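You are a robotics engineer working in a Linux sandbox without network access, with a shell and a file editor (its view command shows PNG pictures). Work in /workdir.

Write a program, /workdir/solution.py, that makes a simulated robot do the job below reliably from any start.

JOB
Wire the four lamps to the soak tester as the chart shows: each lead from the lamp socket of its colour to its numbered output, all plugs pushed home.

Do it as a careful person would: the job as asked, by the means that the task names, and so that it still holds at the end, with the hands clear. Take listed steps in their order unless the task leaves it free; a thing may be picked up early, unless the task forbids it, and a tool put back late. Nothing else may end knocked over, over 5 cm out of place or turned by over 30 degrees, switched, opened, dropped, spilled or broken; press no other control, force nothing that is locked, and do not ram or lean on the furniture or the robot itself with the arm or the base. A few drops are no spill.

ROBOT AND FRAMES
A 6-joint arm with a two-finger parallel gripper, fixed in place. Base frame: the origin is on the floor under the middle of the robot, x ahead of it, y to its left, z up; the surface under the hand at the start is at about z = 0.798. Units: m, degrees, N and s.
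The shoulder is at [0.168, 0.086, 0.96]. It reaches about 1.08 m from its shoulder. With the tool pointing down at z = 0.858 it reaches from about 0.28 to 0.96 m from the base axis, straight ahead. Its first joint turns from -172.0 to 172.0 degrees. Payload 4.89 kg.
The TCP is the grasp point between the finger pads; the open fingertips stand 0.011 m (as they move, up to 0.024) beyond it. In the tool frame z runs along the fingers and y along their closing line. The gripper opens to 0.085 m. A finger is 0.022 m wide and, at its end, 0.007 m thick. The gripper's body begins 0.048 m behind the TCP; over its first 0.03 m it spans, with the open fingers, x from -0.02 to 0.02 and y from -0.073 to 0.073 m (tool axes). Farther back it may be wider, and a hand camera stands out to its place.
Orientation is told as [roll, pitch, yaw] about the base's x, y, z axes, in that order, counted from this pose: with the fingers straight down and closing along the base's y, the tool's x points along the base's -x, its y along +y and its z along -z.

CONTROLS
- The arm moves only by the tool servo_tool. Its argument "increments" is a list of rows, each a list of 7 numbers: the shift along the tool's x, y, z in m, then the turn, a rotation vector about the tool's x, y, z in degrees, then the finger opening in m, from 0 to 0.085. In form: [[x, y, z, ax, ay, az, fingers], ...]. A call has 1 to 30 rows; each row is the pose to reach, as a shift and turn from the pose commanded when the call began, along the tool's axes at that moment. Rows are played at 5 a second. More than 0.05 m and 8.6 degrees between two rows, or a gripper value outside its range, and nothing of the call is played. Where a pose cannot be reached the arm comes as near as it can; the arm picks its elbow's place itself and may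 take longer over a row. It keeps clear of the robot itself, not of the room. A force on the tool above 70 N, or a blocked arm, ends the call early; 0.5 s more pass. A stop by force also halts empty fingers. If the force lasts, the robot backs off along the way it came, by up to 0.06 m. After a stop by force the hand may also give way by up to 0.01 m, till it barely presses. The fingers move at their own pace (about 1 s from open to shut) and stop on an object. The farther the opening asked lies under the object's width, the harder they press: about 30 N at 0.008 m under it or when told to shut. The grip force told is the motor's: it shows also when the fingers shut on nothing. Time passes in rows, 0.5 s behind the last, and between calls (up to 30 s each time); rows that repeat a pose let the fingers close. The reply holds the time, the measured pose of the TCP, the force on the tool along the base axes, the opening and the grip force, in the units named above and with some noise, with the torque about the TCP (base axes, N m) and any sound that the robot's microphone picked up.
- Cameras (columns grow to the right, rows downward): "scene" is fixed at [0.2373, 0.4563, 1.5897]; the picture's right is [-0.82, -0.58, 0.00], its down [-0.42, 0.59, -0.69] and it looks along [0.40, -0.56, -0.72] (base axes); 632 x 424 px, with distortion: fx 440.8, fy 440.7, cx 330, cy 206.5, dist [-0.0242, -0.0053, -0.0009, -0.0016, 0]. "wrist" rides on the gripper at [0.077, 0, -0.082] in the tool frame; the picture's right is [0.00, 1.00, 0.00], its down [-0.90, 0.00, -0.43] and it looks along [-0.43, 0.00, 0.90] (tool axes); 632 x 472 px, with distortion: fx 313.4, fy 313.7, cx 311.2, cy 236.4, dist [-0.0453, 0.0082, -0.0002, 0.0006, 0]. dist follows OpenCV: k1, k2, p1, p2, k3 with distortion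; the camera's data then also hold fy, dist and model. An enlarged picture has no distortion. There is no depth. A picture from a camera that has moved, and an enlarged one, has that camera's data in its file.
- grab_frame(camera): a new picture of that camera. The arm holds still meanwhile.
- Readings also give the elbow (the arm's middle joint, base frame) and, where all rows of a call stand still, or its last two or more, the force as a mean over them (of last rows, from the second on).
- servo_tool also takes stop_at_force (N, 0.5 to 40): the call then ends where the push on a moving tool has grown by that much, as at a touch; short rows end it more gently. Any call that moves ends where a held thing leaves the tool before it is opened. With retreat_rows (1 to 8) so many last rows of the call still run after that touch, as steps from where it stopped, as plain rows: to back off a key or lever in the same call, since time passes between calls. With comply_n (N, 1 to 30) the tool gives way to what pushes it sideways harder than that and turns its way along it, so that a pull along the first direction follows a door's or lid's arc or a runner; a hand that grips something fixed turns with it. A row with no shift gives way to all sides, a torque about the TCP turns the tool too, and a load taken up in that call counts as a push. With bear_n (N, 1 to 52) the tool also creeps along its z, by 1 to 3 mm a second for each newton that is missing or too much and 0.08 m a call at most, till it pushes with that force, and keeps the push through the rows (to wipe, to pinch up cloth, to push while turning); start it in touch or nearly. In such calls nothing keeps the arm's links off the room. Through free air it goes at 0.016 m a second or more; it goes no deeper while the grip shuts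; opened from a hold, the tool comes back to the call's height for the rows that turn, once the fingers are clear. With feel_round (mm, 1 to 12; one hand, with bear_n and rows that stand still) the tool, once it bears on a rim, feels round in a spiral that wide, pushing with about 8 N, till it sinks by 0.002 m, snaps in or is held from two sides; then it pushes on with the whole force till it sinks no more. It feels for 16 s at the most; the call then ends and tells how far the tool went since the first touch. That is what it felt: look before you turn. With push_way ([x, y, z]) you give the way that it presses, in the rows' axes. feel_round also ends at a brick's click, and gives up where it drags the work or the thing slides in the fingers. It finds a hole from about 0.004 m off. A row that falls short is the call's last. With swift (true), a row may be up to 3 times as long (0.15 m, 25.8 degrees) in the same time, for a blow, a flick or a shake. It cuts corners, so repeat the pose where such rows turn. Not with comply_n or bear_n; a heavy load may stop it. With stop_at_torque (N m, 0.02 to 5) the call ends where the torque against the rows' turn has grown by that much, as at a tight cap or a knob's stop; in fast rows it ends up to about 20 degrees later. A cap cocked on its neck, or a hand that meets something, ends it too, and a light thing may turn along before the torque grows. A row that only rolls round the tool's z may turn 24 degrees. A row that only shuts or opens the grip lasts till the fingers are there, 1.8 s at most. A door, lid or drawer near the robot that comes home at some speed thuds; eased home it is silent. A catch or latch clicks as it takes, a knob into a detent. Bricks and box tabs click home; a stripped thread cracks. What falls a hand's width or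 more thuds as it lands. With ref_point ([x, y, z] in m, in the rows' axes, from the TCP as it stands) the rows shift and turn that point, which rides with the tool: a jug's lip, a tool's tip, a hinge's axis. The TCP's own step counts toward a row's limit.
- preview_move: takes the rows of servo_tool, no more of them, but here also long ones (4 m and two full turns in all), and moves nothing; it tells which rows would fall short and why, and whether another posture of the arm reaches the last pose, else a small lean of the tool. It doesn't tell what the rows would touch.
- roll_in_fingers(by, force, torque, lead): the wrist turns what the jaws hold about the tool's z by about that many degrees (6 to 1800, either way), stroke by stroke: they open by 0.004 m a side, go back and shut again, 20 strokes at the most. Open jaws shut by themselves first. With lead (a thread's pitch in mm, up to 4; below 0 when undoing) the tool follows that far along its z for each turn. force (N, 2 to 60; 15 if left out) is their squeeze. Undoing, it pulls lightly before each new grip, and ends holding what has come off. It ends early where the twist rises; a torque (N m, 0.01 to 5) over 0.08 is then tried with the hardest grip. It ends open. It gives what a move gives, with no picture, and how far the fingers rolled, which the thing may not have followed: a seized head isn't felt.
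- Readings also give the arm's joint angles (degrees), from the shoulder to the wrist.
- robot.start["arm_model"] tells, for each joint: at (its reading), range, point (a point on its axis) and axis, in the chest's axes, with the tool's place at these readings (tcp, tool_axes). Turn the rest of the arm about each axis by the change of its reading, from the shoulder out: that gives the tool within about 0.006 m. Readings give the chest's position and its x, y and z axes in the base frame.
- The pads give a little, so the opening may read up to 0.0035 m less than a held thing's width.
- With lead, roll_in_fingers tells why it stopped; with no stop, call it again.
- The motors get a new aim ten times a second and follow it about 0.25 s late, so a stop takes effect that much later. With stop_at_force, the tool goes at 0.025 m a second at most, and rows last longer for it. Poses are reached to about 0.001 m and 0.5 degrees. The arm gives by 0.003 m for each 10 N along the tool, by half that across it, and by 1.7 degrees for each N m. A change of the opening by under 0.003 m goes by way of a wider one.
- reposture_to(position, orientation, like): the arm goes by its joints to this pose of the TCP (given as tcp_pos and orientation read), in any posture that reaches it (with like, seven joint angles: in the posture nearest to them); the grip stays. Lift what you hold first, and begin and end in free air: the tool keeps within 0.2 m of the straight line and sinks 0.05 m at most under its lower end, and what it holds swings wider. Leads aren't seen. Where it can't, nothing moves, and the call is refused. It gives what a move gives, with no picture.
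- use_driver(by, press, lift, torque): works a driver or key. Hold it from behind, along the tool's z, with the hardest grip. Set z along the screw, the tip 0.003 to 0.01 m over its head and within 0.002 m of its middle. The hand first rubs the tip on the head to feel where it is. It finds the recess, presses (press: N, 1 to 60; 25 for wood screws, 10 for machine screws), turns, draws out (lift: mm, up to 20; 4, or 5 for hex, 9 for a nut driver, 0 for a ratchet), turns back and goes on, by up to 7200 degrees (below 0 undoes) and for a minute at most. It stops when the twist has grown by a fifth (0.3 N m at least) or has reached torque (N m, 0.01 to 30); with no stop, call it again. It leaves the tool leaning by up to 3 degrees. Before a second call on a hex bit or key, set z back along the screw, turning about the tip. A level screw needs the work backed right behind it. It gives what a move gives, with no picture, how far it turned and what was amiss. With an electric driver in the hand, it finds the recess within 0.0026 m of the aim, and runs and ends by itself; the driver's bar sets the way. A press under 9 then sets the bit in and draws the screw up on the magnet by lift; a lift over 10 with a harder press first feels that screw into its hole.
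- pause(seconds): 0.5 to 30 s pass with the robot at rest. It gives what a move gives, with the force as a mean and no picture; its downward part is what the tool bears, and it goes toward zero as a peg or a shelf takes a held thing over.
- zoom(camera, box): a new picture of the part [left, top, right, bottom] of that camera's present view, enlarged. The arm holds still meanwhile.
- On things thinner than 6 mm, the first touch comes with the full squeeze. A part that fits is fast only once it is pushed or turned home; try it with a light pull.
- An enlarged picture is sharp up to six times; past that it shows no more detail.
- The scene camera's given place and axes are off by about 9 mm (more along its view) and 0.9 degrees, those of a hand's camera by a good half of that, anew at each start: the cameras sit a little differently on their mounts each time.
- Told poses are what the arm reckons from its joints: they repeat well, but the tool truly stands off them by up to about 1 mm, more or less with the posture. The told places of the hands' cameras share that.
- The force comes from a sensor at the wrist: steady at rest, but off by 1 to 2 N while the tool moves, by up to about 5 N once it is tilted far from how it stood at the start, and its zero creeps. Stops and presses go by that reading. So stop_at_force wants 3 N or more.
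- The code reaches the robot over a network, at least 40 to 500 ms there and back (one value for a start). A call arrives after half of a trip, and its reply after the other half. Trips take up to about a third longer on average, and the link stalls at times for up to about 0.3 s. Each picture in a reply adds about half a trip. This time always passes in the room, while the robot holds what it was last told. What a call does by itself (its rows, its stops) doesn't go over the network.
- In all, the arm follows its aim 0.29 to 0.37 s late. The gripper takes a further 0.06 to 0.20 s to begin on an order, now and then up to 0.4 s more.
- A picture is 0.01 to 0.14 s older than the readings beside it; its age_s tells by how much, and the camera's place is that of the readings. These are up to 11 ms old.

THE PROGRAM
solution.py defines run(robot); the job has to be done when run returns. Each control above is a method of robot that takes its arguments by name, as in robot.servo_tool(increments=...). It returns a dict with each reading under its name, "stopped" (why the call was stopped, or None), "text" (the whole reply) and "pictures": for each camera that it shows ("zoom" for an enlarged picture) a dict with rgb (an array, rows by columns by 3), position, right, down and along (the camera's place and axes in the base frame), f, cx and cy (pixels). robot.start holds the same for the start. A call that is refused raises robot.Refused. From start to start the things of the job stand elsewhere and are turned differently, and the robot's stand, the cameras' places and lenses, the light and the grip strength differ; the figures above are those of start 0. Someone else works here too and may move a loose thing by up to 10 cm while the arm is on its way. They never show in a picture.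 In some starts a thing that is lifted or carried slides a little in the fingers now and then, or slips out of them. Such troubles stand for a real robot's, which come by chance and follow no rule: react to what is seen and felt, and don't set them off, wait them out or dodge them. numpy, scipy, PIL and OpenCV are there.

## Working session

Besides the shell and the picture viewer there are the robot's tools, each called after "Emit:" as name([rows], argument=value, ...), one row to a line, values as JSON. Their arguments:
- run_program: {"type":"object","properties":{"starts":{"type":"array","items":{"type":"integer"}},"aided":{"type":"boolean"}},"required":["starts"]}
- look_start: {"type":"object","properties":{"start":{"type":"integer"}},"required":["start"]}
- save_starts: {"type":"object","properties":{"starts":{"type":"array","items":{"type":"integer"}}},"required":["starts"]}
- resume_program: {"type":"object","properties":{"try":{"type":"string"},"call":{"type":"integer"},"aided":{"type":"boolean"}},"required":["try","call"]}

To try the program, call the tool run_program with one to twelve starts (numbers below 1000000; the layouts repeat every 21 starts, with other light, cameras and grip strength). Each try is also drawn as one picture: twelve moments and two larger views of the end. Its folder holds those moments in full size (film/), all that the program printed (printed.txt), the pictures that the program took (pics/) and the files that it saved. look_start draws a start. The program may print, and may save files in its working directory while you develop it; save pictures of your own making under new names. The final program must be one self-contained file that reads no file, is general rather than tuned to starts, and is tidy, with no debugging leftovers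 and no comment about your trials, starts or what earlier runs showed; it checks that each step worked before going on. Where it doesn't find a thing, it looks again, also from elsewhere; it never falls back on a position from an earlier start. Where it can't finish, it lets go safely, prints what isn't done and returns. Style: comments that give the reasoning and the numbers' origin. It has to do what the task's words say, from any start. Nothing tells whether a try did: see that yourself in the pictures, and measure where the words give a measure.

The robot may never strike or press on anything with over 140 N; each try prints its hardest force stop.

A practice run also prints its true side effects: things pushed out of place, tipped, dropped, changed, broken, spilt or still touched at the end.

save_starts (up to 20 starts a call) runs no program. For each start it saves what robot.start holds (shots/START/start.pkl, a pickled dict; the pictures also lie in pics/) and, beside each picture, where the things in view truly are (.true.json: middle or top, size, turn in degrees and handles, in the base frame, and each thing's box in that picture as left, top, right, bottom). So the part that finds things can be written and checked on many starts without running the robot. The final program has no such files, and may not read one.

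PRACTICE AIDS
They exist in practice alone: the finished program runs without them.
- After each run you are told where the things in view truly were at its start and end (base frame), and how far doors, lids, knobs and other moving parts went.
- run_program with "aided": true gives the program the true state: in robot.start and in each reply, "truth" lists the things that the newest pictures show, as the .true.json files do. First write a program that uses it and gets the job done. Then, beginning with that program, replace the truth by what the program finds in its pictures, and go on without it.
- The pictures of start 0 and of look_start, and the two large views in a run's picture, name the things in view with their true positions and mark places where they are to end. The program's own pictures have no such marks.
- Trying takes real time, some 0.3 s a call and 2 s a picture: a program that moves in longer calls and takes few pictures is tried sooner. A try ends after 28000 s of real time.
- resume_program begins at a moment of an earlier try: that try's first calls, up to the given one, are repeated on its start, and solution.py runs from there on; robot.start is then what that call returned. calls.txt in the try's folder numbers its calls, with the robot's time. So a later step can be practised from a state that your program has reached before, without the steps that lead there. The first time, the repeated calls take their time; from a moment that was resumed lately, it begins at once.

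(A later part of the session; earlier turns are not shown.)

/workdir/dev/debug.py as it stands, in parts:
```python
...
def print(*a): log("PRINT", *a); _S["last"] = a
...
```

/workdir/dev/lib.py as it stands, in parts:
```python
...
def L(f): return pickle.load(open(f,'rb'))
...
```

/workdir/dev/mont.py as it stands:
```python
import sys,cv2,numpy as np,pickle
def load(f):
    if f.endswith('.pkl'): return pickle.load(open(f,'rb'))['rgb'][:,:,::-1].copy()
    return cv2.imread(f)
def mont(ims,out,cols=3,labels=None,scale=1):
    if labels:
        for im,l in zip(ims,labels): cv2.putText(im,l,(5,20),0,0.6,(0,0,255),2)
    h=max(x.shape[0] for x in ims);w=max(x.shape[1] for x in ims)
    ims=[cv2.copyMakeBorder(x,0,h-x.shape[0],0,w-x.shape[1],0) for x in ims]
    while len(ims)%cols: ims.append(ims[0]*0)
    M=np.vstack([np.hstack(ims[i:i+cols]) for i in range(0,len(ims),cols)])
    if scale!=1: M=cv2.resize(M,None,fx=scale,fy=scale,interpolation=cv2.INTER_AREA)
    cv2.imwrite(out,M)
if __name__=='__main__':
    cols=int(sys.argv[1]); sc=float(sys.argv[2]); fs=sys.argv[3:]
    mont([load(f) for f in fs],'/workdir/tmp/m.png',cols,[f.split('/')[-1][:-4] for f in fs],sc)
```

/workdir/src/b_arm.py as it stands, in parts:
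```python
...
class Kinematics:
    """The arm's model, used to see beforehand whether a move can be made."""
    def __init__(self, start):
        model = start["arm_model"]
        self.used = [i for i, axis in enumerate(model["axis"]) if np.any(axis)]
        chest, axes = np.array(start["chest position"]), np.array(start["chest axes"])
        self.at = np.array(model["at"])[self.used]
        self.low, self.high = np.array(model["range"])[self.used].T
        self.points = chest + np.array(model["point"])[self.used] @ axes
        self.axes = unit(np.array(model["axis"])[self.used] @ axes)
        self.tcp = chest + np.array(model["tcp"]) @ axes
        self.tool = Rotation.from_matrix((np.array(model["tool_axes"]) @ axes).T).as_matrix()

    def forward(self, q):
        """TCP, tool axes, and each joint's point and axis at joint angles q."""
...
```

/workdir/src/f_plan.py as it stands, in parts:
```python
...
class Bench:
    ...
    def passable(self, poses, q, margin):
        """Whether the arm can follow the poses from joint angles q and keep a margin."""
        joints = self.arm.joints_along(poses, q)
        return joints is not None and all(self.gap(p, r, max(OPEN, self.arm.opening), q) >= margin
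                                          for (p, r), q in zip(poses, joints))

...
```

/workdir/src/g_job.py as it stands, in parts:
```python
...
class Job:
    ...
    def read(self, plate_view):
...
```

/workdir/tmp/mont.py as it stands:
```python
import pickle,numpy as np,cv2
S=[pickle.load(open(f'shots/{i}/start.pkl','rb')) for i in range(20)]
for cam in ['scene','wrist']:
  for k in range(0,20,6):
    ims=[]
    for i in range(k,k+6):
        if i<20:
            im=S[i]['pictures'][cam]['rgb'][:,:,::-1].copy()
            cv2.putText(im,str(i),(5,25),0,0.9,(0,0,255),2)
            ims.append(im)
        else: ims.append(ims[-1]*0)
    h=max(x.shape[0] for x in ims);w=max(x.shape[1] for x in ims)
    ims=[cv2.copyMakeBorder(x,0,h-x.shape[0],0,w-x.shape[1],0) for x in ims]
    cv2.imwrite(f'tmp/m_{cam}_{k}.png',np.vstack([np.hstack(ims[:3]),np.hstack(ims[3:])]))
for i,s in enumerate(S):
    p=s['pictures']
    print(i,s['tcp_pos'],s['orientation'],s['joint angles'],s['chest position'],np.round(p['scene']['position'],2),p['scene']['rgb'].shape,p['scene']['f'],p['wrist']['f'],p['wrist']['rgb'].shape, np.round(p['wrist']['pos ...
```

```bash
cd /workdir && cat src/c_view.py src/e_chart.py
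```

```text
# ---------------------------------------------------------------- pictures

def colour_cast(picture):
    """A camera's tint, from the greys that make up most of the room."""
    pixels = cv2.GaussianBlur(np.asarray(picture["rgb"], np.float32), (0, 0), 1.5).reshape(-1, 3)
    grey = pixels.mean(1)
    plain = (grey > 70) & (pixels.max(1) < 245) & (np.ptp(pixels, axis=1) < 0.25 * grey)
    return np.median(pixels[plain] / grey[plain, None], axis=0) if plain.any() else np.ones(3)


class View:
    """A picture with its camera, in the base frame."""

    def __init__(self, picture, cast=np.ones(3), mount_error=np.zeros(6)):
        self.rgb = (np.asarray(picture["rgb"]) / cast).astype(np.float32)
        self.told_p = np.array(picture["position"], float)
        self.told_r = Rotation.from_matrix(
            np.c_[picture["right"], picture["down"], picture["along"]]).as_matrix()
        self.f = np.array([picture["f"], picture.get("fy") or picture["f"]], float)
        self.centre = np.array([picture["cx"], picture["cy"]], float)
        self.dist = np.array(picture.get("dist", np.zeros(5)), float)
        self.size = np.array(self.rgb.shape[1::-1])
        self.maps = {}
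        self.correct(mount_error)

    def correct(self, mount_error):
        """Apply the camera's shift (m) and turn (degrees) on its mount."""
        self.p = self.told_p + self.told_r @ mount_error[:3]
        self.r = self.told_r @ turn(mount_error[3:])

    def project(self, points):
        local = (np.asarray(points) - self.p) @ self.r
        # Points behind or far beside the camera are kept outside the picture.
        x, y = np.moveaxis(np.clip(local[..., :2] / np.maximum(local[..., 2:], 1e-6), -1.8, 1.8), -1, 0)
        k1, k2, p1, p2, k3 = self.dist
        r2 = x * x + y * y
        gain = 1 + r2 * (k1 + r2 * (k2 + r2 * k3))
        return self.centre + self.f * np.stack([x * gain + 2 * p1 * x * y + p2 * (r2 + 2 * x * x),
                                                y * gain + p1 * (r2 + 2 * y * y) + 2 * p2 * x * y], -1)

    def rays(self, pixels):
        flat = (np.asarray(pixels, float).reshape(-1, 1, 2) - self.centre) / self.f
        flat = cv2.undistortPoints(flat, np.eye(3), self.dist).reshape(-1, 2)
        return unit(np.c_[flat, np.ones(len(flat))]) @ self.r.T

    def scale(self, point):
        """Pixels per metre at a point."""
        return self.f[0] / max((point - self.p) @ self.r[:, 2], 1e-3)

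    def shows(self, points, border=3):
        pixels = self.project(points)
        return np.all((pixels > border) & (pixels < self.size - border), axis=-1)

    def map(self, name):
        """'grey' is the brightness.  'orange' and 'blue' tell how pure that colour
        is, whatever the light: about 0.4 on the leads, under 0.1 on the bench."""
        if name not in self.maps:
            red, green, blue = np.moveaxis(cv2.GaussianBlur(self.rgb, (0, 0), 0.6), -1, 0)
            light = np.minimum(red + green + blue + 25, 450)  # capped, for whitish highlights
            if name == "grey":
                self.maps[name] = (red + green + blue) / 3
            elif name == "orange":  # the second term rules out the clamps' red
                self.maps[name] = np.minimum(red - blue, 5 * (green - blue)) / light
            else:
                self.maps[name] = (blue - red) / light
        return self.maps[name]

    def mask(self, colour, strictness=1.0):
        return (self.map(colour) > strictness * PURE[colour]).astype(np.uint8)

    def read(self, name, pixels, outside=np.nan):
        return map_coordinates(self.map(name), [pixels[..., 1], pixels[..., 0]], order=1, cval=outside)

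    def sample(self, name, points, outside=np.nan):
        return self.read(name, self.project(points), outside)


PURE = {"orange": 0.24, "blue": 0.21}  # about half-way between a lead and its background
COLOURS = ("orange", "blue")  # of the lamp sockets, alternating from lamp A on


class Camera:
    """The hand camera."""

    def __init__(self, robot, arm):
        self.robot, self.arm = robot, arm
        picture = robot.start["pictures"]["wrist"]
        self.cast, self.mount_error = colour_cast(picture), np.zeros(6)
        self.lens = View(picture)  # moved into tool axes, it tells where things will appear
        self.lens.told_p, self.lens.told_r = arm.r.T @ (self.lens.p - arm.p), arm.r.T @ self.lens.r
        self.lens.correct(self.mount_error)

    def look(self):
        return View(self.robot.grab_frame(camera="wrist")["pictures"]["wrist"], self.cast, self.mount_error)

    def zoom(self, point, radius):
        """An enlarged picture that shows at least this far round a point."""
        self.lens.correct(self.mount_error)
        local, size = self.arm.r.T @ (point - self.arm.p), self.lens.size
        share = np.clip(2 * radius * self.lens.scale(local) / size[1], 1 / 6, 1)  # sharp up to six times
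        corner = np.clip(self.lens.project(local) - share * size / 2, 0, (1 - share) * size)
        reply = self.robot.zoom(camera="wrist", box=[int(v) for v in (*corner, *(corner + share * size))])
        return View(reply["pictures"]["zoom"], self.cast, self.mount_error)

    def pose_for(self, target, heading, slant, distance):
        """The tool pose that looks at a target along a heading, `slant` degrees off the
        vertical.  It appears 15 degrees above the picture's middle, clear of the fingers."""
        side = np.cross(UP, heading)
        rot = turn(side * (10.5 - slant)) @ np.c_[heading, side, UP] @ TOOL_DOWN
        eye = target + distance * turn(-side * slant) @ UP
        return eye - rot @ self.lens.p, rot


def falling_edge(profiles, offsets):
    """Where each profile falls most steeply, and by how much it falls there."""
    slope = -gaussian_filter1d(profiles, 2.0, axis=-1, order=1, mode="nearest")
    index = np.arange(slope.shape[-1])
    near = np.abs(index - slope.argmax(-1)[..., None]) <= 6
    weight = np.clip(slope - 0.5 * slope.max(-1, keepdims=True), 0, None) * near
    return (weight * offsets).sum(-1) / (weight.sum(-1) + 1e-12), (slope * near).sum(-1)


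# ---------------------------------------------------------------- the fixture

class Fixture:
    """The lamp board's place: its origin and its turn about the vertical."""

    def __init__(self, pose):
        self.pose = np.array(pose, float)  # x, y, z, degrees
        self.r = turn(UP * self.pose[3])
        self.x, self.y = self.r[:, 0], self.r[:, 1]
        self.sockets = self.at(SOCKETS)

    def at(self, local):
        return self.pose[:3] + np.asarray(local, float) @ self.r.T

    def local(self, points):
        return (np.asarray(points) - self.pose[:3]) @ self.r

    def heading(self, degrees):
        return self.r @ turn(UP * degrees)[:, 0]

    def height(self, points):
        """Height of the table or fixture under the points."""
        x, y, _ = np.moveaxis(self.local(points)[..., None, :], -1, 0)
        over = (x > SOLIDS[:, 0]) & (x < SOLIDS[:, 1]) & (y > SOLIDS[:, 2]) & (y < SOLIDS[:, 3])
        return self.pose[2] + np.where(over, SOLIDS[:, 4], TABLE_Z).max(-1)

    def distance(self, points):
        """Distance of the points from table and fixture, below 0 inside."""
        x, y, z = np.moveaxis(self.local(points)[..., None, :], -1, 0)
        out = np.stack([np.maximum(SOLIDS[:, 0] - x, x - SOLIDS[:, 1]),
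                        np.maximum(SOLIDS[:, 2] - y, y - SOLIDS[:, 3]), z - SOLIDS[:, 4]])
        return (np.linalg.norm(np.maximum(out, 0), axis=0) + np.minimum(out.max(0), 0)).min(-1)

    def resting_place(self, origin, ray, radius):
        """Where on a ray a round thing of this radius would lie."""
        far = (self.pose[2] + TABLE_Z + radius - origin[2]) / min(ray[2], -0.2)
        points = origin + np.linspace(0.3, 1, 150)[:, None] * far * ray
        down = points[:, 2] - radius <= self.height(points)
        return points[down.argmax() if down.any() else -1]


CIRCLE = np.array([[np.cos(a), np.sin(a), 0] for a in np.arange(48) * np.pi / 24])


def ring_profile(view, index, points):
    """A reading that is high on socket ring `index` and about 0.4 lower round it."""
    if index < 8:
        return view.sample(COLOURS[index % 2], points)
    return -0.4 * np.log(view.sample("grey", points) + 10)


def find_ring(view, index, guess, search):
    """The centre of a socket's ring near the guess and in the plane of the guess,
    or None.  A third of the ring may be hidden."""
    radius = RING_R[index]
    grid = np.linspace(-search, search, 2 * int(search / 0.0015) + 3)
    tries = guess + np.array([[x, y, 0] for x in grid for y in grid])
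    step = (ring_profile(view, index, tries[:, None] + CIRCLE[::2] * (radius - 0.002))
            - ring_profile(view, index, tries[:, None] + CIRCLE[::2] * (radius + 0.002)))
    centre = tries[np.clip(np.nan_to_num(step), -0.2, 0.2).mean(1).argmax()]
    offsets = np.linspace(-0.0025, 0.0025, 31)
    for _ in range(2):
        profiles = ring_profile(view, index, centre + CIRCLE[:, None] * (radius + offsets)[:, None])
        edge, fall = falling_edge(np.nan_to_num(profiles), offsets)
        good = (fall > 0.08) & np.isfinite(profiles).all(1)
        design = np.c_[CIRCLE[:, :2], np.ones(len(CIRCLE))]
        for limit in (0.0015, 0.0008, 0.0005):
            if good.sum() < 30:
                return None
            fit = np.linalg.lstsq(design[good], edge[good], rcond=None)[0]
            good &= np.abs(edge - design @ fit) < limit
        centre = centre + [fit[0], fit[1], 0]
    return centre if good.sum() >= 30 and abs(fit[2]) < 0.0012 else None


def ring_spots(view, colour, height):
    """Where patches the size of a lamp socket's ring lie, taken to be at this height."""
    spots = [np.full(3, np.inf)]
    for strictness in (1.0, 0.7, 0.45):  # glare and blur make some rings pale
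        _, _, stats, centres = cv2.connectedComponentsWithStats(view.mask(colour, strictness))
        for (_, _, width, tall, pixels), ray in zip(stats[1:], view.rays(centres)[1:]):
            place = view.p + ray * (height - view.p[2]) / min(ray[2], -0.1)
            area = pixels / view.scale(place) ** 2 * (ray @ view.r[:, 2]) / max(-ray[2], 0.1)
            # A ring's face measures 5.3 square centimetres.
            if (2.5e-4 < area < 12e-4 and pixels > 0.35 * width * tall
                    and np.linalg.norm(spots - place, axis=1).min() > 0.012):
                spots.append(place)
    return np.array(spots[1:]).reshape(-1, 3)


def find_fixture(view, height):
    """Look for the row of eight coloured rings in a picture.  Gives the fixture
    and how many rings agree.  `height` needs to be right to about 5 cm only."""
    spots = [ring_spots(view, colour, height) for colour in COLOURS]
    best = (0, 0.0, None)
    for orange in spots[0]:
        for blue in spots[1]:
            gap = np.linalg.norm(orange - blue)
            if not 0.8 * PITCH < gap < 1.2 * PITCH:
                continue
            for first, second in [(i, i + s) for i in (0, 2, 4, 6) for s in (1, -1) if i + s >= 0]:
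                columns, places = [first, second], [orange, blue]
                for column in sorted(set(range(8)) - {first, second}, key=lambda c: abs(c - first)):
                    slope, start = np.polyfit(columns, places, 1)
                    miss = np.linalg.norm(spots[column % 2] - start - slope * column, axis=1)
                    if miss.min() < 0.011:
                        columns.append(column)
                        places.append(spots[column % 2][miss.argmin()])
                if len(columns) < max(4, best[0]):
                    continue
                # The pitch as it appears tells the true height of the row.
                slope, start = np.polyfit(columns, places, 1)
                origin = view.p + (start + 3.5 * slope - view.p) * PITCH / np.linalg.norm(slope)
                fixture = Fixture([*origin, np.degrees(np.arctan2(slope[0], -slope[1]))])
                # The pale tester, not the dark board, must lie 8 cm behind the row.
                between = np.array([[x, y + 0.03, 0.0048] for x in (0.075, 0.085) for y in COLUMN_Y[1:]])
                pale = np.mean(view.sample("grey", fixture.at(between), 0.0)
                               - view.sample("grey", fixture.at(between * [0.45, 1, 0]), 0.0))
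                if (len(columns), pale) > best[:2] and pale > 15:
                    best = (len(columns), pale, fixture)
    return best[2], best[0]


def calibrate(views, fixture, mount_error):
    """Fit the fixture's place and the hand camera's mounting error to the socket
    rings in pictures from several sides.  Also gives the misfit in pixels."""
    fit = None
    for search in (0.012, 0.003):
        seen = []
        for view in views:
            view.correct(mount_error)
            rings = [(i, find_ring(view, i, fixture.sockets[i], search)) for i in range(16)]
            rings = [(i, view.project(ring)) for i, ring in rings if ring is not None]
            if len(rings) >= 4:
                seen.append((view, [i for i, _ in rings], np.array([pixel for _, pixel in rings])))
        if len(seen) < min(3, len(views)):
            raise Trouble("too few socket rings in view")

        def misfit(x):
            sockets = Fixture(x[:4]).sockets
            parts = [0.2 * x[4:] / [0.005, 0.005, 0.005, 0.6, 0.6, 0.6]]  # the stated mounting errors
            for view, which, pixels in seen:
                view.correct(x[4:])
                parts.append((view.project(sockets[which]) - pixels).ravel())
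            return np.concatenate(parts)

        fit = least_squares(misfit, np.r_[fixture.pose, mount_error], loss="soft_l1", f_scale=0.4,
                            x_scale=[1e-3] * 3 + [0.2] + [1e-3] * 3 + [0.2] * 3)
        fixture, mount_error = Fixture(fit.x[:4]), fit.x[4:]
    for view in views:
        view.correct(mount_error)
    return fixture, mount_error, float(np.median(np.abs(fit.fun[6:])))


# ---------------------------------------------------------------- the chart

class Chart:
    """The wiring chart: an A3 card that stands on the table and leans back.  Its
    axes run to the right and up the card from the middle of its lower edge."""

    WIDTH, TALL, SLOPE = 0.42, 0.297, 56.0
    # Middles of its coloured fields, triangulated: lamp A orange, lamp A blue, lamp B ...
    FIELDS = np.array([[u, 0.188 - 0.0413 * row, 0] for row in range(4) for u in (-0.027, 0.130)])

    def __init__(self, fixture, pose):
        self.origin = fixture.at([pose[0], pose[1], TABLE_Z])
        back = fixture.heading(pose[2])
        right = np.cross(back, UP)
        up = turn(right * self.SLOPE) @ back
        self.r = np.c_[right, up, np.cross(right, up)]

    def at(self, local):
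        return self.origin + local @ self.r.T

    def distance(self, points):
        """Distance from the card and the room behind it."""
        u, v, front = np.moveaxis((points - self.origin) @ self.r, -1, 0)
        return np.linalg.norm(np.maximum([np.abs(u) - self.WIDTH / 2, v - self.TALL, front], 0), axis=0)


def find_chart(view, fixture):
    """The chart, and the rays to the middles of its eight fields."""
    pixels = np.zeros((8, 2))
    for first, colour in enumerate(COLOURS):
        shapes, _ = cv2.findContours(view.mask(colour, 0.7), cv2.RETR_EXTERNAL, cv2.CHAIN_APPROX_SIMPLE)
        fields = [cv2.moments(cv2.convexHull(shape)) for shape in shapes
                  if cv2.contourArea(shape) > max(150, 0.8 * cv2.contourArea(cv2.convexHull(shape)))]
        fields = sorted(fields, key=lambda m: -m["m00"])[:4]
        if len(fields) < 4:
            raise Trouble("the chart's fields are not all in view")
        middles = np.array([[m["m10"] / m["m00"], m["m01"] / m["m00"]] for m in fields])
        pixels[first::2] = middles[np.argsort(-view.rays(middles)[:, 2])]
    fit = least_squares(lambda pose: (view.project(Chart(fixture, pose).at(Chart.FIELDS)) - pixels).ravel(),
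                        [0.17, 0.0, 0.0], x_scale=[0.01, 0.01, 3.0])
    chart = Chart(fixture, fit.x)
    if np.abs(fit.fun).max() > 0.012 * view.scale(chart.origin):  # under a third of a row
        raise Trouble("the coloured fields in view do not form the chart")
    return chart, view.rays(pixels)


def figure(view, centre, right, up, half_width, half_height):
    """A flat patch of the world as seen from straight ahead, two pixels to the millimetre."""
    u, v = np.meshgrid(np.arange(-half_width, half_width, 5e-4), np.arange(half_height, -half_height, -5e-4))
    patch = view.sample("grey", centre + u[..., None] * right + v[..., None] * up, 0.0)
    return cv2.GaussianBlur(patch.astype(np.float32), (0, 0), 1.2)


def read_chart(chart_view, plate_view, fixture):
    """The chart, and for each lamp socket the tester's socket that it names.  The chart's
    white figures are matched with the black ones on the plate behind the outputs."""
    chart, rays = find_chart(chart_view, fixture)
    right, up, normal = chart.r.T
    middles = chart_view.p + rays * ((chart.origin - chart_view.p) @ normal / (rays @ normal))[:, None]
    numbers = [figure(plate_view, fixture.at([0.108, y, 0.026]), -fixture.y, UP, 0.022, 0.023) for y in COLUMN_Y]
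    match = np.zeros((8, 8))
    for size in (0.8, 0.87, 0.94, 1.01):  # the chart's figures are about a tenth smaller
        for lamp, middle in enumerate(middles):
            written = -figure(chart_view, middle, right * size, up * size, 0.015, 0.0165)
            match[lamp] = np.maximum(match[lamp], [cv2.matchTemplate(number, written, cv2.TM_CCOEFF_NORMED).max()
                                                   for number in numbers])
    _, outputs = linear_sum_assignment(-match)
    if match[range(8), outputs].min() < 0.7 or (match.argmax(1) != outputs).sum() > 1:
        raise Trouble("the chart's figures are not clear")
    return chart, [8 + int(output) for output in outputs]
```

```bash
cd /workdir && cat dev/e13.py && ls runs/020_start*/ && cat dev/lib.py | head -60 && cat tmp/t8.py
```

```text
def run(robot):
    import pickle, time
    arm = Arm(robot); m = arm.model; rng = np.random.default_rng(int(abs(arm.q[0]) * 100)); out = []; t0 = time.time()
    while len(out) < 700 and time.time() - t0 < 240:
        q = rng.uniform([-135, -35, 30, 40, 35, -170], [80, 65, 145, 185, 145, 170])
        p, r, *_ = m.forward(q)
        if not 0.76 < p[2] < 1.25 or r[2, 2] > -0.5: continue
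        mid = np.array([q[0], 10, 85, 105, 90, q[5]])
        qs = [arm.q + (mid - arm.q) * t for t in np.linspace(0, 1, 7)[1:]] + [mid + (q - mid) * t for t in np.linspace(0, 1, 25)[1:]]
        rows = np.array([arm.row(*m.forward(x)[:2]) for x in qs])
        for last, spin in zip(rows[:, 3:6], rows[1:, 3:6]):
            if np.linalg.norm(spin - last) > 180: spin *= 1 - 360 / np.linalg.norm(spin)
        try: reply = robot._r.preview_move(increments=rows.tolist())
        except robot.Refused as e: log(e); continue
        out.append((np.array(qs), reply.get("would fall short")))
    pickle.dump((robot.start["arm_model"], out), open("probe.pkl", "wb"))
runs/020_start0/:
calls.txt
film
film.png
log.txt
pics
printed.txt
probe.pkl
solution.py

runs/020_start10/:
calls.txt
film
film.png
log.txt
pics
printed.txt
probe.pkl
solution.py

runs/020_start16/:
calls.txt
film
film.png
log.txt
pics
printed.txt
probe.pkl
solution.py
import pickle,time,json,glob,sys,os
for f in sorted(glob.glob('/workdir/src/*.py')): exec(compile(open(f).read(),f,'exec'))
np.set_printoptions(precision=4,suppress=True,linewidth=170)
sys.path.insert(0,'/workdir/dev')
from mont import mont
def L(f): return pickle.load(open(f,'rb'))
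def LP(f):
    P=json.load(open(f[:-4]+'.json')); P['rgb']=cv2.imread(f[:-4]+'.png')[:,:,::-1]; return P
def draw(im,view,plug,c=(0,255,0),s=1):
    pts=outline(plug,view.p)[0]
    for u in (view.project(pts)+.5)*s-.5: cv2.circle(im,(int(u[0]*16),int(u[1]*16)),10,c,-1,cv2.LINE_AA,4)
    u=(view.project(plug.tip)+.5)*s-.5; cv2.circle(im,(int(u[0]),int(u[1])),2,(0,0,255),-1)
def bgr(v): return np.ascontiguousarray(np.clip(v.rgb[:,:,::-1],0,255)).astype(np.uint8)
def SV(i,cam):
    P=L(f'shots/{i}/start.pkl')['pictures'][cam]; return View(P,colour_cast(P))
import re
def logfile(d): return (glob.glob(d+'/log.txt')+glob.glob(d+'/*/log.txt')+[d+'/printed.txt'])[0]
class Run:
    def __init__(s,d):
        s.d='/workdir/runs/'+d if not d.startswith('/') else d
        l=[x for x in open(logfile(s.d)) if ' CAL ' in x][-1]
        a=[np.array(eval(x)) for x in re.findall(r'\[[^\[\]]*,[^\[\]]*\]',l)]
        s.fx=Fixture(a[0]); s.me=a[1]; s.cast=a[2]
        s.files=sorted(glob.glob(s.d+'/pics/*.png'),key=lambda f:(int(os.path.basename(f).split('_')[0]),f))[2:]
    def p(s,n):
        "n-th picture the program took (1-based, as in the log)"
        return View(LP(s.files[n-1]),s.cast,s.me)
exec(open('tmp/t5.py').read().split("if __name__")[0])
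def log(*a): pass
W={10:0, 8:1, 9:2, 12:3, 11:4, 14:5, 15:6, 13:7}
def play(self,poses,**o):
    j=self.joints_along(poses)
    if j is None: raise Trouble('MOCK unreachable')
    self.q=j[-1]; self.p,self.r=self.aim_p,self.aim_r=poses[-1]; return True
Arm.play=play; Arm.allows=lambda s,p:True; Arm.rest=lambda s,t:None
Job.has_plug=lambda s:True; Job.hanging=lambda s,c,h:h
def mk(i):
    a,fx,b,pl=setup(i); j=Job.__new__(Job); j.arm=a; j.fixture=fx; j.bench=b; j.wiring=W; j.mishaps=(Trouble,)
    rb=Rb(); rb.start=L(f'shots/{i}/start.pkl'); j.camera=Camera(rb,a); j.camera.zoom=lambda *a:None
    return j,pl
def put(j,p,r):
    j.arm.q=j.arm.model.solve(p,r); j.arm.p,j.arm.r=j.arm.aim_p,j.arm.aim_r=p,r
if __name__=='__main__':
  for i in map(int,sys.argv[1:]):
    j,pl=mk(i); fx=j.fixture; t=time.time(); bad=Counter(); n=0
    for out in range(15,7,-1):
        j.bench.seated={s for o in range(out+1,16) for s in (o,W[o])}
        col=j.colour(out)[0]
        def tr(name,f,*a):
            try: f(*a); return True
            except Trouble as e: bad[f'{name} {e}']+=1; return False
        for c,p in pl:
            if c!=col: continue
            g=j.best_grip(p,out,[o for _,o in pl])
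            if g is None or g.cost>4: continue
            if out not in (15,14,12,10,9,8): continue
            n+=1; nm=f'o{out}({fx.local(p.centre)[0]:.2f},{fx.local(p.centre)[1]:.2f})'
            put(j,g.p,g.r); j.held=g.held; j.arm.opening=0
            tr(nm+' lay',j.lay,out,0)
    print(i,n,round(time.time()-t),dict(bad),flush=True)
```

```bash
cd /workdir && cat > tmp/b1.py <<'EOF'
exec(open('dev/lib.py').read())
import matplotlib; matplotlib.use('Agg')
import matplotlib.pyplot as plt
for s in (10,16,0):
    st=L(f'shots/{s}/start.pkl'); m=Kinematics(st)
    am,out=L(f'runs/020_start{s}/probe.pkl')
    c=Counter(re.sub(r'[-\d.]+','#',o[1])[:150] if o[1] else None for o in out)
    print(s,len(out),st['chest position'],st['chest axes'], st['joint angles']); 
    for k,v in c.most_common(8): print('  ',v,k)
    print([o[1] for o in out if o[1]][:3])
EOF
python3 tmp/b1.py
```

```text
Traceback (most recent call last):
  File "/workdir/tmp/b1.py", line 2, in <module>
    import matplotlib; matplotlib.use('Agg')
    ^^^^^^^^^^^^^^^^^
ModuleNotFoundError: No module named 'matplotlib'
```

```bash
cd /workdir && sed -i '/matplotlib/d' tmp/b1.py && python3 tmp/b1.py
```

```text
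10 356 [0.0, -0.0, 0.96] [[1.0, 0.0, 0.0], [0.0, 1.0, 0.0], [0.0, 0.0, 1.0]] [-18.9, 6.1, 0.0, 100.9, 107.0, 90.0, -18.9]
   294 None
   36 row #, #, #, #, #, #, #, #, #, #, #, #, #, #, #, #, #, #, #, #, #, #, #, #, # (row #: the arm would meet the robot's body; short by # m and # degrees;
   3 row #, #, #, #, #, #, #, #, #, #, #, #, #, #, #, #, #, #, #, #, #, #, #, #, #, # (row #: the arm would meet the robot's body; short by # m and # degre
   2 row # (row #: the arm would meet the robot's body; short by # m and # degrees; no clear posture reaches the last pose from here; it does with the tool
   2 row #, #, #, #, #, #, #, #, #, #, #, #, #, #, #, #, #, #, # (row #: the arm would meet the robot's body; short by # m and # degrees; no clear posture 
   2 row #, #, #, #, #, #, #, # (row #: the arm would meet the robot's body; short by # m and # degrees; no clear posture reaches the last pose from here; 
   2 row #, #, #, #, #, #, #, #, #, #, #, #, #, #, #, #, #, #, #, #, # (row #: the arm would meet the robot's body; short by # m and # degrees; another pos
   2 row #, #, # (row #: the arm would meet the robot's body; short by # m and # degrees; no clear posture reaches the last pose from here; it does with th
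["row 6, 7, 8, 9, 10, 11, 12, 13, 14, 15, 16, 17, 18, 19, 20, 21, 22, 23, 24, 25, 26, 27, 28, 29, 30 (row 6: the arm would meet the robot's body; short by 0.164 m and 19.0 degrees; another posture of the arm reaches the last pose)", "row 6, 7, 8, 9, 10, 11, 12, 13, 14, 15, 16, 17, 18, 19, 20, 21, 22, 23, 24, 25, 26, 27, 28, 29, 30 (row 6: the arm would meet the robot's body; short by 0.085 m and 13.0 degrees; no clear posture reaches the last pose from here; it does with the tool turned by [26.0, 1.0, 14.0] degrees about the base axes)", "row 6, 7, 8, 9, 10, 11, 12, 13, 14, 15, 16, 17, 18, 19, 20, 21, 22, 23, 24, 25, 26, 27, 28, 29, 30 (row 6: the arm would meet the robot's body; short by 0.192 m and 27.0 degrees; no clear posture reaches the last pose from here)"]
16 353 [0.0001, 0.0, 0.96] [[1.0, 0.0002, 0.0], [-0.0002, 1.0, 0.0], [0.0, 0.0, 1.0]] [-114.0, 42.8, 0.0, 38.7, 81.5, 90.0, -113.9]
   306 None
   31 row #, #, #, #, #, #, #, #, #, #, #, #, #, #, #, #, #, #, #, #, #, #, #, #, #, #, #, #, #, # (row #: the arm would meet the robot's body; short by # m
   7 row #, #, #, #, #, #, #, #, #, #, #, #, #, #, #, #, #, #, #, #, #, #, #, #, #, #, #, #, # (row #: the arm would meet the robot's body; short by # m an
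   2 row #, #, #, #, #, #, #, #, #, #, #, #, #, #, #, #, #, #, #, #, #, #, #, #, #, #, #, # (row #: the arm would meet the robot's body; short by # m and #
   1 row #, #, #, #, #, #, #, #, # (row #: the arm would meet the robot's body; short by # m and # degrees; another posture of the arm reaches the last pos
   1 row #, #, #, #, #, #, #, #, #, #, #, # (row #: the arm would meet the robot's body; short by # m and # degrees; another posture of the arm reaches the
   1 row #, #, #, # (row #: the arm would meet the robot's body; short by # m and # degrees; no clear posture reaches the last pose from here)
   1 row #, #, #, #, # (row #: the arm would meet the robot's body; short by # m and # degrees; no clear posture reaches the last pose from here; it does w
["row 1, 2, 3, 4, 5, 6, 7, 8, 9, 10, 11, 12, 13, 14, 15, 16, 17, 18, 19, 20, 21, 22, 23, 24, 25, 26, 27, 28, 29, 30 (row 1: the arm would meet the robot's body; short by 0.024 m and 19.0 degrees; no clear posture reaches the last pose from here; it does with the tool turned by [-1.0, -14.0, -5.0] degrees about the base axes)", "row 3, 4, 5, 6, 7, 8, 9, 10, 11 (row 3: the arm would meet the robot's body; short by 0.026 m and 11.0 degrees; another posture of the arm reaches the last pose)", "row 1, 2, 3, 4, 5, 6, 7, 8, 9, 10, 11, 12, 13, 14, 15, 16, 17, 18, 19, 20, 21, 22, 23, 24, 25, 26, 27, 28, 29, 30 (row 1: the arm would meet the robot's body; short by 0.011 m and 9.0 degrees; no clear posture reaches the last pose from here; it does with the tool turned by [2.0, 20.0, 22.0] degrees about the base axes)"]
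0 406 [-0.0001, 0.0001, 0.9599] [[1.0, 0.0, 0.0], [0.0, 1.0, 0.0], [0.0, 0.0, 1.0]] [-51.2, 10.8, 0.0, 92.2, 103.0, 90.0, -51.2]
   349 None
   23 row #, #, #, #, #, #, #, #, #, #, #, #, #, #, #, #, #, #, #, #, #, #, #, #, # (row #: the arm would meet the robot's body; short by # m and # degrees;
   9 row #, #, #, #, #, #, #, #, #, #, #, #, #, #, #, #, #, #, #, #, #, #, #, #, #, # (row #: the arm would meet the robot's body; short by # m and # degre
   3 row # (row #: the arm would meet the robot's body; short by # m and # degrees; no clear posture reaches the last pose from here; it does with the tool
   1 row #, #, #, # (row #: the arm would meet the robot's body; short by # m and # degrees; another posture of the arm reaches the last pose)
   1 row #, #, #, #, #, #, #, #, #, #, #, # (row #: the arm would meet the robot's body; short by # m and # degrees; another posture of the arm reaches the
   1 row #, #, #, #, #, #, #, #, # (row #: the arm would meet the robot's body; short by # m and # degrees; no clear posture reaches the last pose from her
   1 row #, #, #, #, #, #, #, #, #, #, #, #, #, # (row #: the arm would meet the robot's body; short by # m and # degrees; no clear posture reaches the las
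["row 6, 7, 8, 9, 10, 11, 12, 13, 14, 15, 16, 17, 18, 19, 20, 21, 22, 23, 24, 25, 26, 27, 28, 29, 30 (row 6: the arm would meet the robot's body; short by 0.121 m and 24.0 degrees; another posture of the arm reaches the last pose)", "row 6, 7, 8, 9, 10, 11, 12, 13, 14, 15, 16, 17, 18, 19, 20, 21, 22, 23, 24, 25, 26, 27, 28, 29, 30 (row 6: the arm would meet the robot's body; short by 0.119 m and 28.0 degrees; another posture of the arm reaches the last pose)", "row 20, 21, 22, 23 (row 20: the arm would meet the robot's body; short by 0.006 m and 1.0 degrees; another posture of the arm reaches the last pose)"]
```

```bash
cd /workdir && cat > tmp/b2.py <<'EOF'
exec(open('dev/lib.py').read())
np.set_printoptions(precision=2,suppress=True,linewidth=200)
for s in (10,16,0):
    st=L(f'shots/{s}/start.pkl'); m=Kinematics(st)
    am,out=L(f'runs/020_start{s}/probe.pkl')
    print(s)
    rows=[]
    for qs,t in out:
        if not t or 'body' not in t: continue
        k=int(re.search(r'\(row (\d+)',t).group(1))
        if k<=7: continue
        q=qs[k-1]; p,r,pts,ax=m.forward(q)
        print(k,q.round(),'tcp',p,'w1',pts[3],'w2',pts[4],'w3',pts[5],'el',pts[2],re.search(r'short by [^;]*',t).group(0))
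    print([ (int(re.search(r'\(row (\d+)',t).group(1)), qs[5][[0,5]].round()) for qs,t in out if t and int(re.search(r'\(row (\d+)',t).group(1))<=7][:14])
EOF
python3 tmp/b2.py
```

```text
10
27 [-107.  -14.  113.   63.   85.   84.] tcp [ 0.14 -0.26  1.06] w1 [-0.01 -0.27  1.31] w2 [ 0.11 -0.31  1.31] w3 [ 0.11 -0.34  1.18] el [0.1  0.1  1.37] short by 0.009 m and 1.0 degrees
16 [-112.   -9.   99.   99.   86.   40.] tcp [ 0.03 -0.49  1.16] w1 [-0.06 -0.31  1.38] w2 [ 0.06 -0.35  1.38] w3 [ 0.02 -0.46  1.3 ] el [0.09 0.06 1.38] short by 0.008 m and 0.0 degrees
30 [ 15. -20. 133.  57.  88. -27.] tcp [0.09 0.15 0.99] w1 [0.26 0.06 1.2 ] w2 [0.23 0.19 1.2 ] w3 [0.2  0.18 1.07] el [-0.08 -0.03  1.36] short by 0.019 m and 2.0 degrees
22 [  47.  -19.  122.  101.  116. -154.] tcp [0.27 0.26 1.05] w1 [0.22 0.18 1.27] w2 [0.13 0.27 1.27] w3 [0.23 0.31 1.18] el [-0.04 -0.1   1.36] short by 0.02 m and 2.0 degrees
12 [-113.   13.   88.  102.   93.   -3.] tcp [-0.06 -0.58  1.05] w1 [-0.12 -0.45  1.29] w2 [-0.01 -0.5   1.29] w3 [-0.05 -0.59  1.19] el [ 0.03 -0.09  1.37] short by 0.012 m and 2.0 degrees
23 [ 55. -17. 101.  64.  81. -45.] tcp [0.08 0.33 1.15] w1 [0.21 0.22 1.41] w2 [0.1  0.3  1.41] w3 [0.13 0.35 1.28] el [-0.02 -0.1   1.37] short by 0.012 m and 1.0 degrees
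30 [ 75. -17. 116. 146.  77. -94.] tcp [0.01 0.54 1.22] w1 [0.12 0.26 1.31] w2 [0.   0.29 1.31] w3 [0.02 0.43 1.31] el [ 0.02 -0.12  1.37] short by 0.01 m and 2.0 degrees
12 [-112.   14.   93.  103.   84.  166.] tcp [-0.   -0.58  1.01] w1 [-0.12 -0.44  1.25] w2 [ 0.   -0.49  1.25] w3 [-0.02 -0.58  1.15] el [ 0.03 -0.1   1.37] short by 0.018 m and 6.0 degrees
10 [-109.   18.   82.  117.   88.   58.] tcp [-0.03 -0.69  1.1 ] w1 [-0.1  -0.49  1.3 ] w2 [ 0.02 -0.53  1.3 ] w3 [-0.02 -0.65  1.23] el [ 0.02 -0.13  1.36] short by 0.017 m and 2.0 degrees
20 [-112.   15.  115.  109.   91.  156.] tcp [ 0.02 -0.44  0.86] w1 [-0.09 -0.38  1.12] w2 [ 0.03 -0.43  1.12] w3 [ 0.   -0.48  0.99] el [ 0.02 -0.11  1.37] short by 0.004 m and 0.0 degrees
10 [-112.   14.   89.  114.   86.   73.] tcp [-0.04 -0.64  1.07] w1 [-0.12 -0.45  1.28] w2 [ 0.   -0.5   1.28] w3 [-0.04 -0.61  1.21] el [ 0.03 -0.1   1.37] short by 0.008 m and 1.0 degrees
26 [  34.  -23.  115.  104.   79. -151.] tcp [0.27 0.36 1.13] w1 [0.24 0.13 1.34] w2 [0.17 0.24 1.34] w3 [0.26 0.32 1.27] el [-0.08 -0.09  1.35] short by 0.006 m and 0.0 degrees
15 [-113.   13.   78.   90.   74. -152.] tcp [ 0.01 -0.62  1.13] w1 [-0.13 -0.45  1.37] w2 [-0.01 -0.5   1.37] w3 [-0.02 -0.6   1.27] el [ 0.03 -0.09  1.37] short by 0.005 m and 1.0 degrees
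28 [-114.   -0.  124.  172.  105.   73.] tcp [-0.1  -0.55  1.09] w1 [-0.06 -0.3   1.17] w2 [ 0.05 -0.35  1.17] w3 [-0.03 -0.47  1.18] el [ 0.07 -0.    1.38] short by 0.006 m and 2.0 degrees
11 [-114.   13.   93.  114.   81.  -70.] tcp [-0.03 -0.62  1.04] w1 [-0.12 -0.43  1.26] w2 [-0.01 -0.48  1.26] w3 [-0.04 -0.59  1.18] el [ 0.03 -0.09  1.37] short by 0.006 m and 1.0 degrees
28 [ 45. -19. 136.  94.  80.  44.] tcp [0.09 0.27 0.92] w1 [0.2  0.15 1.18] w2 [0.12 0.24 1.18] w3 [0.14 0.29 1.05] el [-0.04 -0.09  1.36] short by 0.02 m and 1.0 degrees
23 [ 51. -17. 108. 115.  62. 100.] tcp [0.15 0.5  1.21] w1 [0.22 0.21 1.36] w2 [0.13 0.29 1.36] w3 [0.17 0.42 1.32] el [-0.02 -0.09  1.37] short by 0.006 m and 1.0 degrees
25 [ 55. -17. 118. 106.  69. 115.] tcp [0.1  0.44 1.07] w1 [0.2  0.22 1.29] w2 [0.1  0.29 1.29] w3 [0.13 0.4  1.2 ] el [-0.02 -0.1   1.37] short by 0.008 m and 1.0 degrees
9 [-114.   13.   87.  108.   87.  112.] tcp [-0.05 -0.62  1.08] w1 [-0.13 -0.44  1.31] w2 [-0.01 -0.49  1.31] w3 [-0.05 -0.6   1.22] el [ 0.03 -0.09  1.37] short by 0.007 m and 1.0 degrees
21 [  47.  -18.  118.   90.  119. -146.] tcp [0.26 0.24 1.07] w1 [0.23 0.19 1.29] w2 [0.14 0.28 1.29] w3 [0.23 0.31 1.19] el [-0.03 -0.09  1.36] short by 0.013 m and 1.0 degrees
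30 [ 71. -18. 144. 178. 108. 118.] tcp [0.15 0.42 1.07] w1 [0.11 0.17 1.13] w2 [-0.01  0.22  1.13] w3 [0.07 0.34 1.15] el [ 0.01 -0.12  1.36] short by 0.012 m and 2.0 degrees
11 [-111.   16.   90.  111.  101.   93.] tcp [-0.08 -0.61  1.04] w1 [-0.11 -0.46  1.27] w2 [ 0.01 -0.51  1.27] w3 [-0.05 -0.6   1.18] el [ 0.03 -0.11  1.37] short by 0.018 m and 2.0 degrees
22 [-100.   -8.   86.   62.   83.   89.] tcp [ 0.16 -0.38  1.21] w1 [ 0.01 -0.32  1.46] w2 [ 0.14 -0.34  1.46] w3 [ 0.14 -0.41  1.34] el [0.08 0.06 1.38] short by 0.013 m and 1.0 degrees
[(6, array([-129.,   11.])), (6, array([-122.,   57.])), (6, array([-132.,   44.])), (6, array([-124.,  -29.])), (6, array([-130.,  -35.])), (6, array([-132.,  -93.])), (6, array([-122., -120.])), (6, array([-123.,  163.])), (6, array([-121.,  154.])), (6, array([-115., -156.])), (6, array([-131.,  153.])), (6, array([-133.,  -90.])), (6, array([-118.,   29.])), (5, array([-135.,  112.]))]
16
27 [ 11. -28. 131.  55.  91. -82.] tcp [0.1  0.14 1.01] w1 [0.24 0.04 1.25] w2 [0.22 0.17 1.25] w3 [0.21 0.16 1.11] el [-0.14 -0.03  1.34] short by 0.018 m and 2.0 degrees
26 [  49.  -18.  126.   80.  126. -129.] tcp [0.22 0.18 1.02] w1 [0.22 0.19 1.24] w2 [0.12 0.27 1.24] w3 [0.2  0.27 1.12] el [-0.03 -0.09  1.36] short by 0.012 m and 2.0 degrees
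28 [ 71. -19. 113. 126. 107. 160.] tcp [0.15 0.46 1.19] w1 [0.14 0.24 1.33] w2 [0.01 0.29 1.33] w3 [0.08 0.4  1.3 ] el [ 0.01 -0.13  1.36] short by 0.009 m and 1.0 degrees
27 [ 74. -17. 127. 110. 112. 109.] tcp [0.11 0.35 1.01] w1 [0.12 0.24 1.23] w2 [-0.    0.27  1.23] w3 [0.06 0.36 1.14] el [ 0.02 -0.12  1.37] short by 0.011 m and 1.0 degrees
[(1, array([-133.,   90.])), (3, array([-108.,  -28.])), (1, array([-123.,   26.])), (1, array([-132.,  -20.])), (1, array([-129.,  -52.])), (1, array([-130.,  -14.])), (1, array([-122.,  151.])), (1, array([-120., -160.])), (4, array([-106.,  149.])), (1, array([-129., -107.])), (1, array([-134.,  154.])), (1, array([-134.,  106.])), (1, array([-118.,  135.])), (1, array([-118.,  -81.]))]
0
20 [-109.   20.   75.   97.   89.   38.] tcp [-0.01 -0.66  1.09] w1 [-0.1  -0.51  1.33] w2 [ 0.02 -0.55  1.33] w3 [-0.01 -0.65  1.24] el [ 0.02 -0.14  1.36] short by 0.006 m and 1.0 degrees
19 [-108.  -13.  105.   87.   85. -113.] tcp [ 0.09 -0.41  1.11] w1 [-0.03 -0.29  1.36] w2 [ 0.09 -0.33  1.36] w3 [ 0.07 -0.41  1.25] el [0.1  0.09 1.37] short by 0.016 m and 1.0 degrees
22 [ 48. -19. 121.  88.  64. -87.] tcp [0.07 0.38 1.04] w1 [0.22 0.19 1.28] w2 [0.12 0.27 1.28] w3 [0.14 0.36 1.17] el [-0.04 -0.1   1.36] short by 0.022 m and 2.0 degrees
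17 [-113.   -8.  109.   92.   84.   69.] tcp [ 0.05 -0.42  1.05] w1 [-0.06 -0.3   1.31] w2 [ 0.06 -0.35  1.31] w3 [ 0.03 -0.43  1.19] el [0.09 0.05 1.38] short by 0.02 m and 2.0 degrees
17 [-109.   17.   70.   85.  108.   44.] tcp [-0.09 -0.59  1.16] w1 [-0.1  -0.49  1.39] w2 [ 0.02 -0.53  1.39] w3 [-0.04 -0.61  1.29] el [ 0.03 -0.12  1.37] short by 0.004 m and 1.0 degrees
22 [-113.   -8.   97.   68.   68.  -38.] tcp [ 0.13 -0.41  1.14] w1 [-0.07 -0.31  1.39] w2 [ 0.05 -0.36  1.39] w3 [ 0.06 -0.43  1.26] el [0.09 0.05 1.38] short by 0.016 m and 2.0 degrees
16 [-109.   17.   88.  129.   74.  -42.] tcp [ 0.02 -0.72  1.09] w1 [-0.1  -0.48  1.26] w2 [ 0.02 -0.52  1.26] w3 [ 0.   -0.65  1.21] el [ 0.02 -0.12  1.37] short by 0.01 m and 2.0 degrees
24 [ 71. -18. 119.  66. 104. -96.] tcp [0.06 0.21 1.04] w1 [0.14 0.24 1.29] w2 [0.02 0.28 1.29] w3 [0.05 0.3  1.15] el [ 0.01 -0.12  1.36] short by 0.014 m and 2.0 degrees
21 [  65.  -17.  114.   88.  114. -130.] tcp [0.17 0.31 1.08] w1 [0.17 0.24 1.32] w2 [0.05 0.3  1.32] w3 [0.12 0.35 1.21] el [-0.   -0.11  1.37] short by 0.013 m and 1.0 degrees
29 [-79. -30. 136.  62. 117. 146.] tcp [ 0.1  -0.08  1.  ] w1 [ 0.1  -0.16  1.22] w2 [ 0.22 -0.14  1.22] w3 [ 0.18 -0.15  1.09] el [0.03 0.21 1.33] short by 0.024 m and 3.0 degrees
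30 [ -40.  -27.  140.   75.   74. -105.] tcp [0.27 0.09 0.94] w1 [ 0.19 -0.1   1.19] w2 [ 0.27 -0.    1.19] w3 [0.31 0.   1.05] el [-0.08  0.13  1.34] short by 0.022 m and 2.0 degrees
13 [-109.   19.   81.  111.   91.  -84.] tcp [-0.03 -0.68  1.08] w1 [-0.1 -0.5  1.3] w2 [ 0.02 -0.54  1.3 ] w3 [-0.02 -0.65  1.22] el [ 0.02 -0.13  1.36] short by 0.004 m and 0.0 degrees
25 [-112.    5.  130.  118.   55.  -31.] tcp [ 0.18 -0.43  0.88] w1 [-0.05 -0.29  1.1 ] w2 [ 0.06 -0.34  1.1 ] w3 [ 0.09 -0.43  0.99] el [ 0.05 -0.04  1.38] short by 0.01 m and 1.0 degrees
12 [-110.   17.   72.   92.   94.  -84.] tcp [-0.05 -0.63  1.14] w1 [-0.11 -0.49  1.38] w2 [ 0.01 -0.53  1.38] w3 [-0.03 -0.63  1.28] el [ 0.02 -0.12  1.37] short by 0.008 m and 2.0 degrees
16 [-114.   13.   95.  121.  103.  -77.] tcp [-0.12 -0.6   1.05] w1 [-0.12 -0.43  1.25] w2 [-0.01 -0.48  1.25] w3 [-0.08 -0.58  1.18] el [ 0.03 -0.09  1.37] short by 0.01 m and 2.0 degrees
20 [-106.  -15.  106.   83.  112. -168.] tcp [ 0.   -0.35  1.12] w1 [-0.01 -0.27  1.36] w2 [ 0.11 -0.31  1.36] w3 [ 0.05 -0.38  1.26] el [0.1  0.1  1.37] short by 0.008 m and 1.0 degrees
30 [ 29. -33. 120.  61.  68.  88.] tcp [0.08 0.27 1.09] w1 [0.19 0.08 1.34] w2 [0.13 0.19 1.34] w3 [0.16 0.25 1.21] el [-0.15 -0.11  1.32] short by 0.008 m and 1.0 degrees
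26 [ 40. -20. 126. 105. 103. -25.] tcp [0.26 0.27 1.01] w1 [0.23 0.16 1.25] w2 [0.15 0.25 1.25] w3 [0.24 0.3  1.15] el [-0.05 -0.09  1.36] short by 0.012 m and 1.0 degrees
20 [-111.   16.  114.  121.   66.  148.] tcp [ 0.1  -0.53  0.88] w1 [-0.09 -0.39  1.12] w2 [ 0.03 -0.44  1.12] w3 [ 0.04 -0.53  1.01] el [ 0.02 -0.11  1.37] short by 0.01 m and 1.0 degrees
28 [  9. -30. 138.  73. 119. 110.] tcp [0.18 0.04 0.98] w1 [0.22 0.03 1.21] w2 [0.2  0.16 1.21] w3 [0.24 0.11 1.08] el [-0.15 -0.02  1.33] short by 0.008 m and 1.0 degrees
23 [-106.  -14.  117.  101.  101.   -9.] tcp [ 0.04 -0.38  1.04] w1 [-0.01 -0.27  1.28] w2 [ 0.11 -0.3   1.28] w3 [ 0.06 -0.39  1.18] el [0.1  0.1  1.37] short by 0.011 m and 1.0 degrees
29 [  35.  -23.   99.   46.   58. -131.] tcp [0.07 0.33 1.22] w1 [0.23 0.13 1.45] w2 [0.16 0.23 1.45] w3 [0.16 0.3  1.32] el [-0.08 -0.09  1.35] short by 0.018 m and 2.0 degrees
27 [ 39. -21. 137. 165.  92.  55.] tcp [0.33 0.38 1.1 ] w1 [0.21 0.13 1.19] w2 [0.13 0.23 1.19] w3 [0.24 0.32 1.2 ] el [-0.06 -0.09  1.36] short by 0.012 m and 2.0 degrees
30 [  33.  -24.  121.   41.  106. -160.] tcp [0.09 0.1  1.09] w1 [0.24 0.12 1.3 ] w2 [0.17 0.23 1.3 ] w3 [0.16 0.19 1.16] el [-0.09 -0.09  1.35] short by 0.005 m and 1.0 degrees
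[(6, array([-125.,   36.])), (6, array([-125.,   67.])), (6, array([-122.,   93.])), (6, array([-119., -126.])), (6, array([-127.,  -58.])), (6, array([-118.,  146.])), (6, array([-124.,  -60.])), (6, array([-118.,   83.])), (6, array([-116.,   66.])), (6, array([-117., -108.])), (5, array([-132.,  103.])), (6, array([-126.,  103.])), (6, array([-122., -149.])), (5, array([-130., -102.]))]
```

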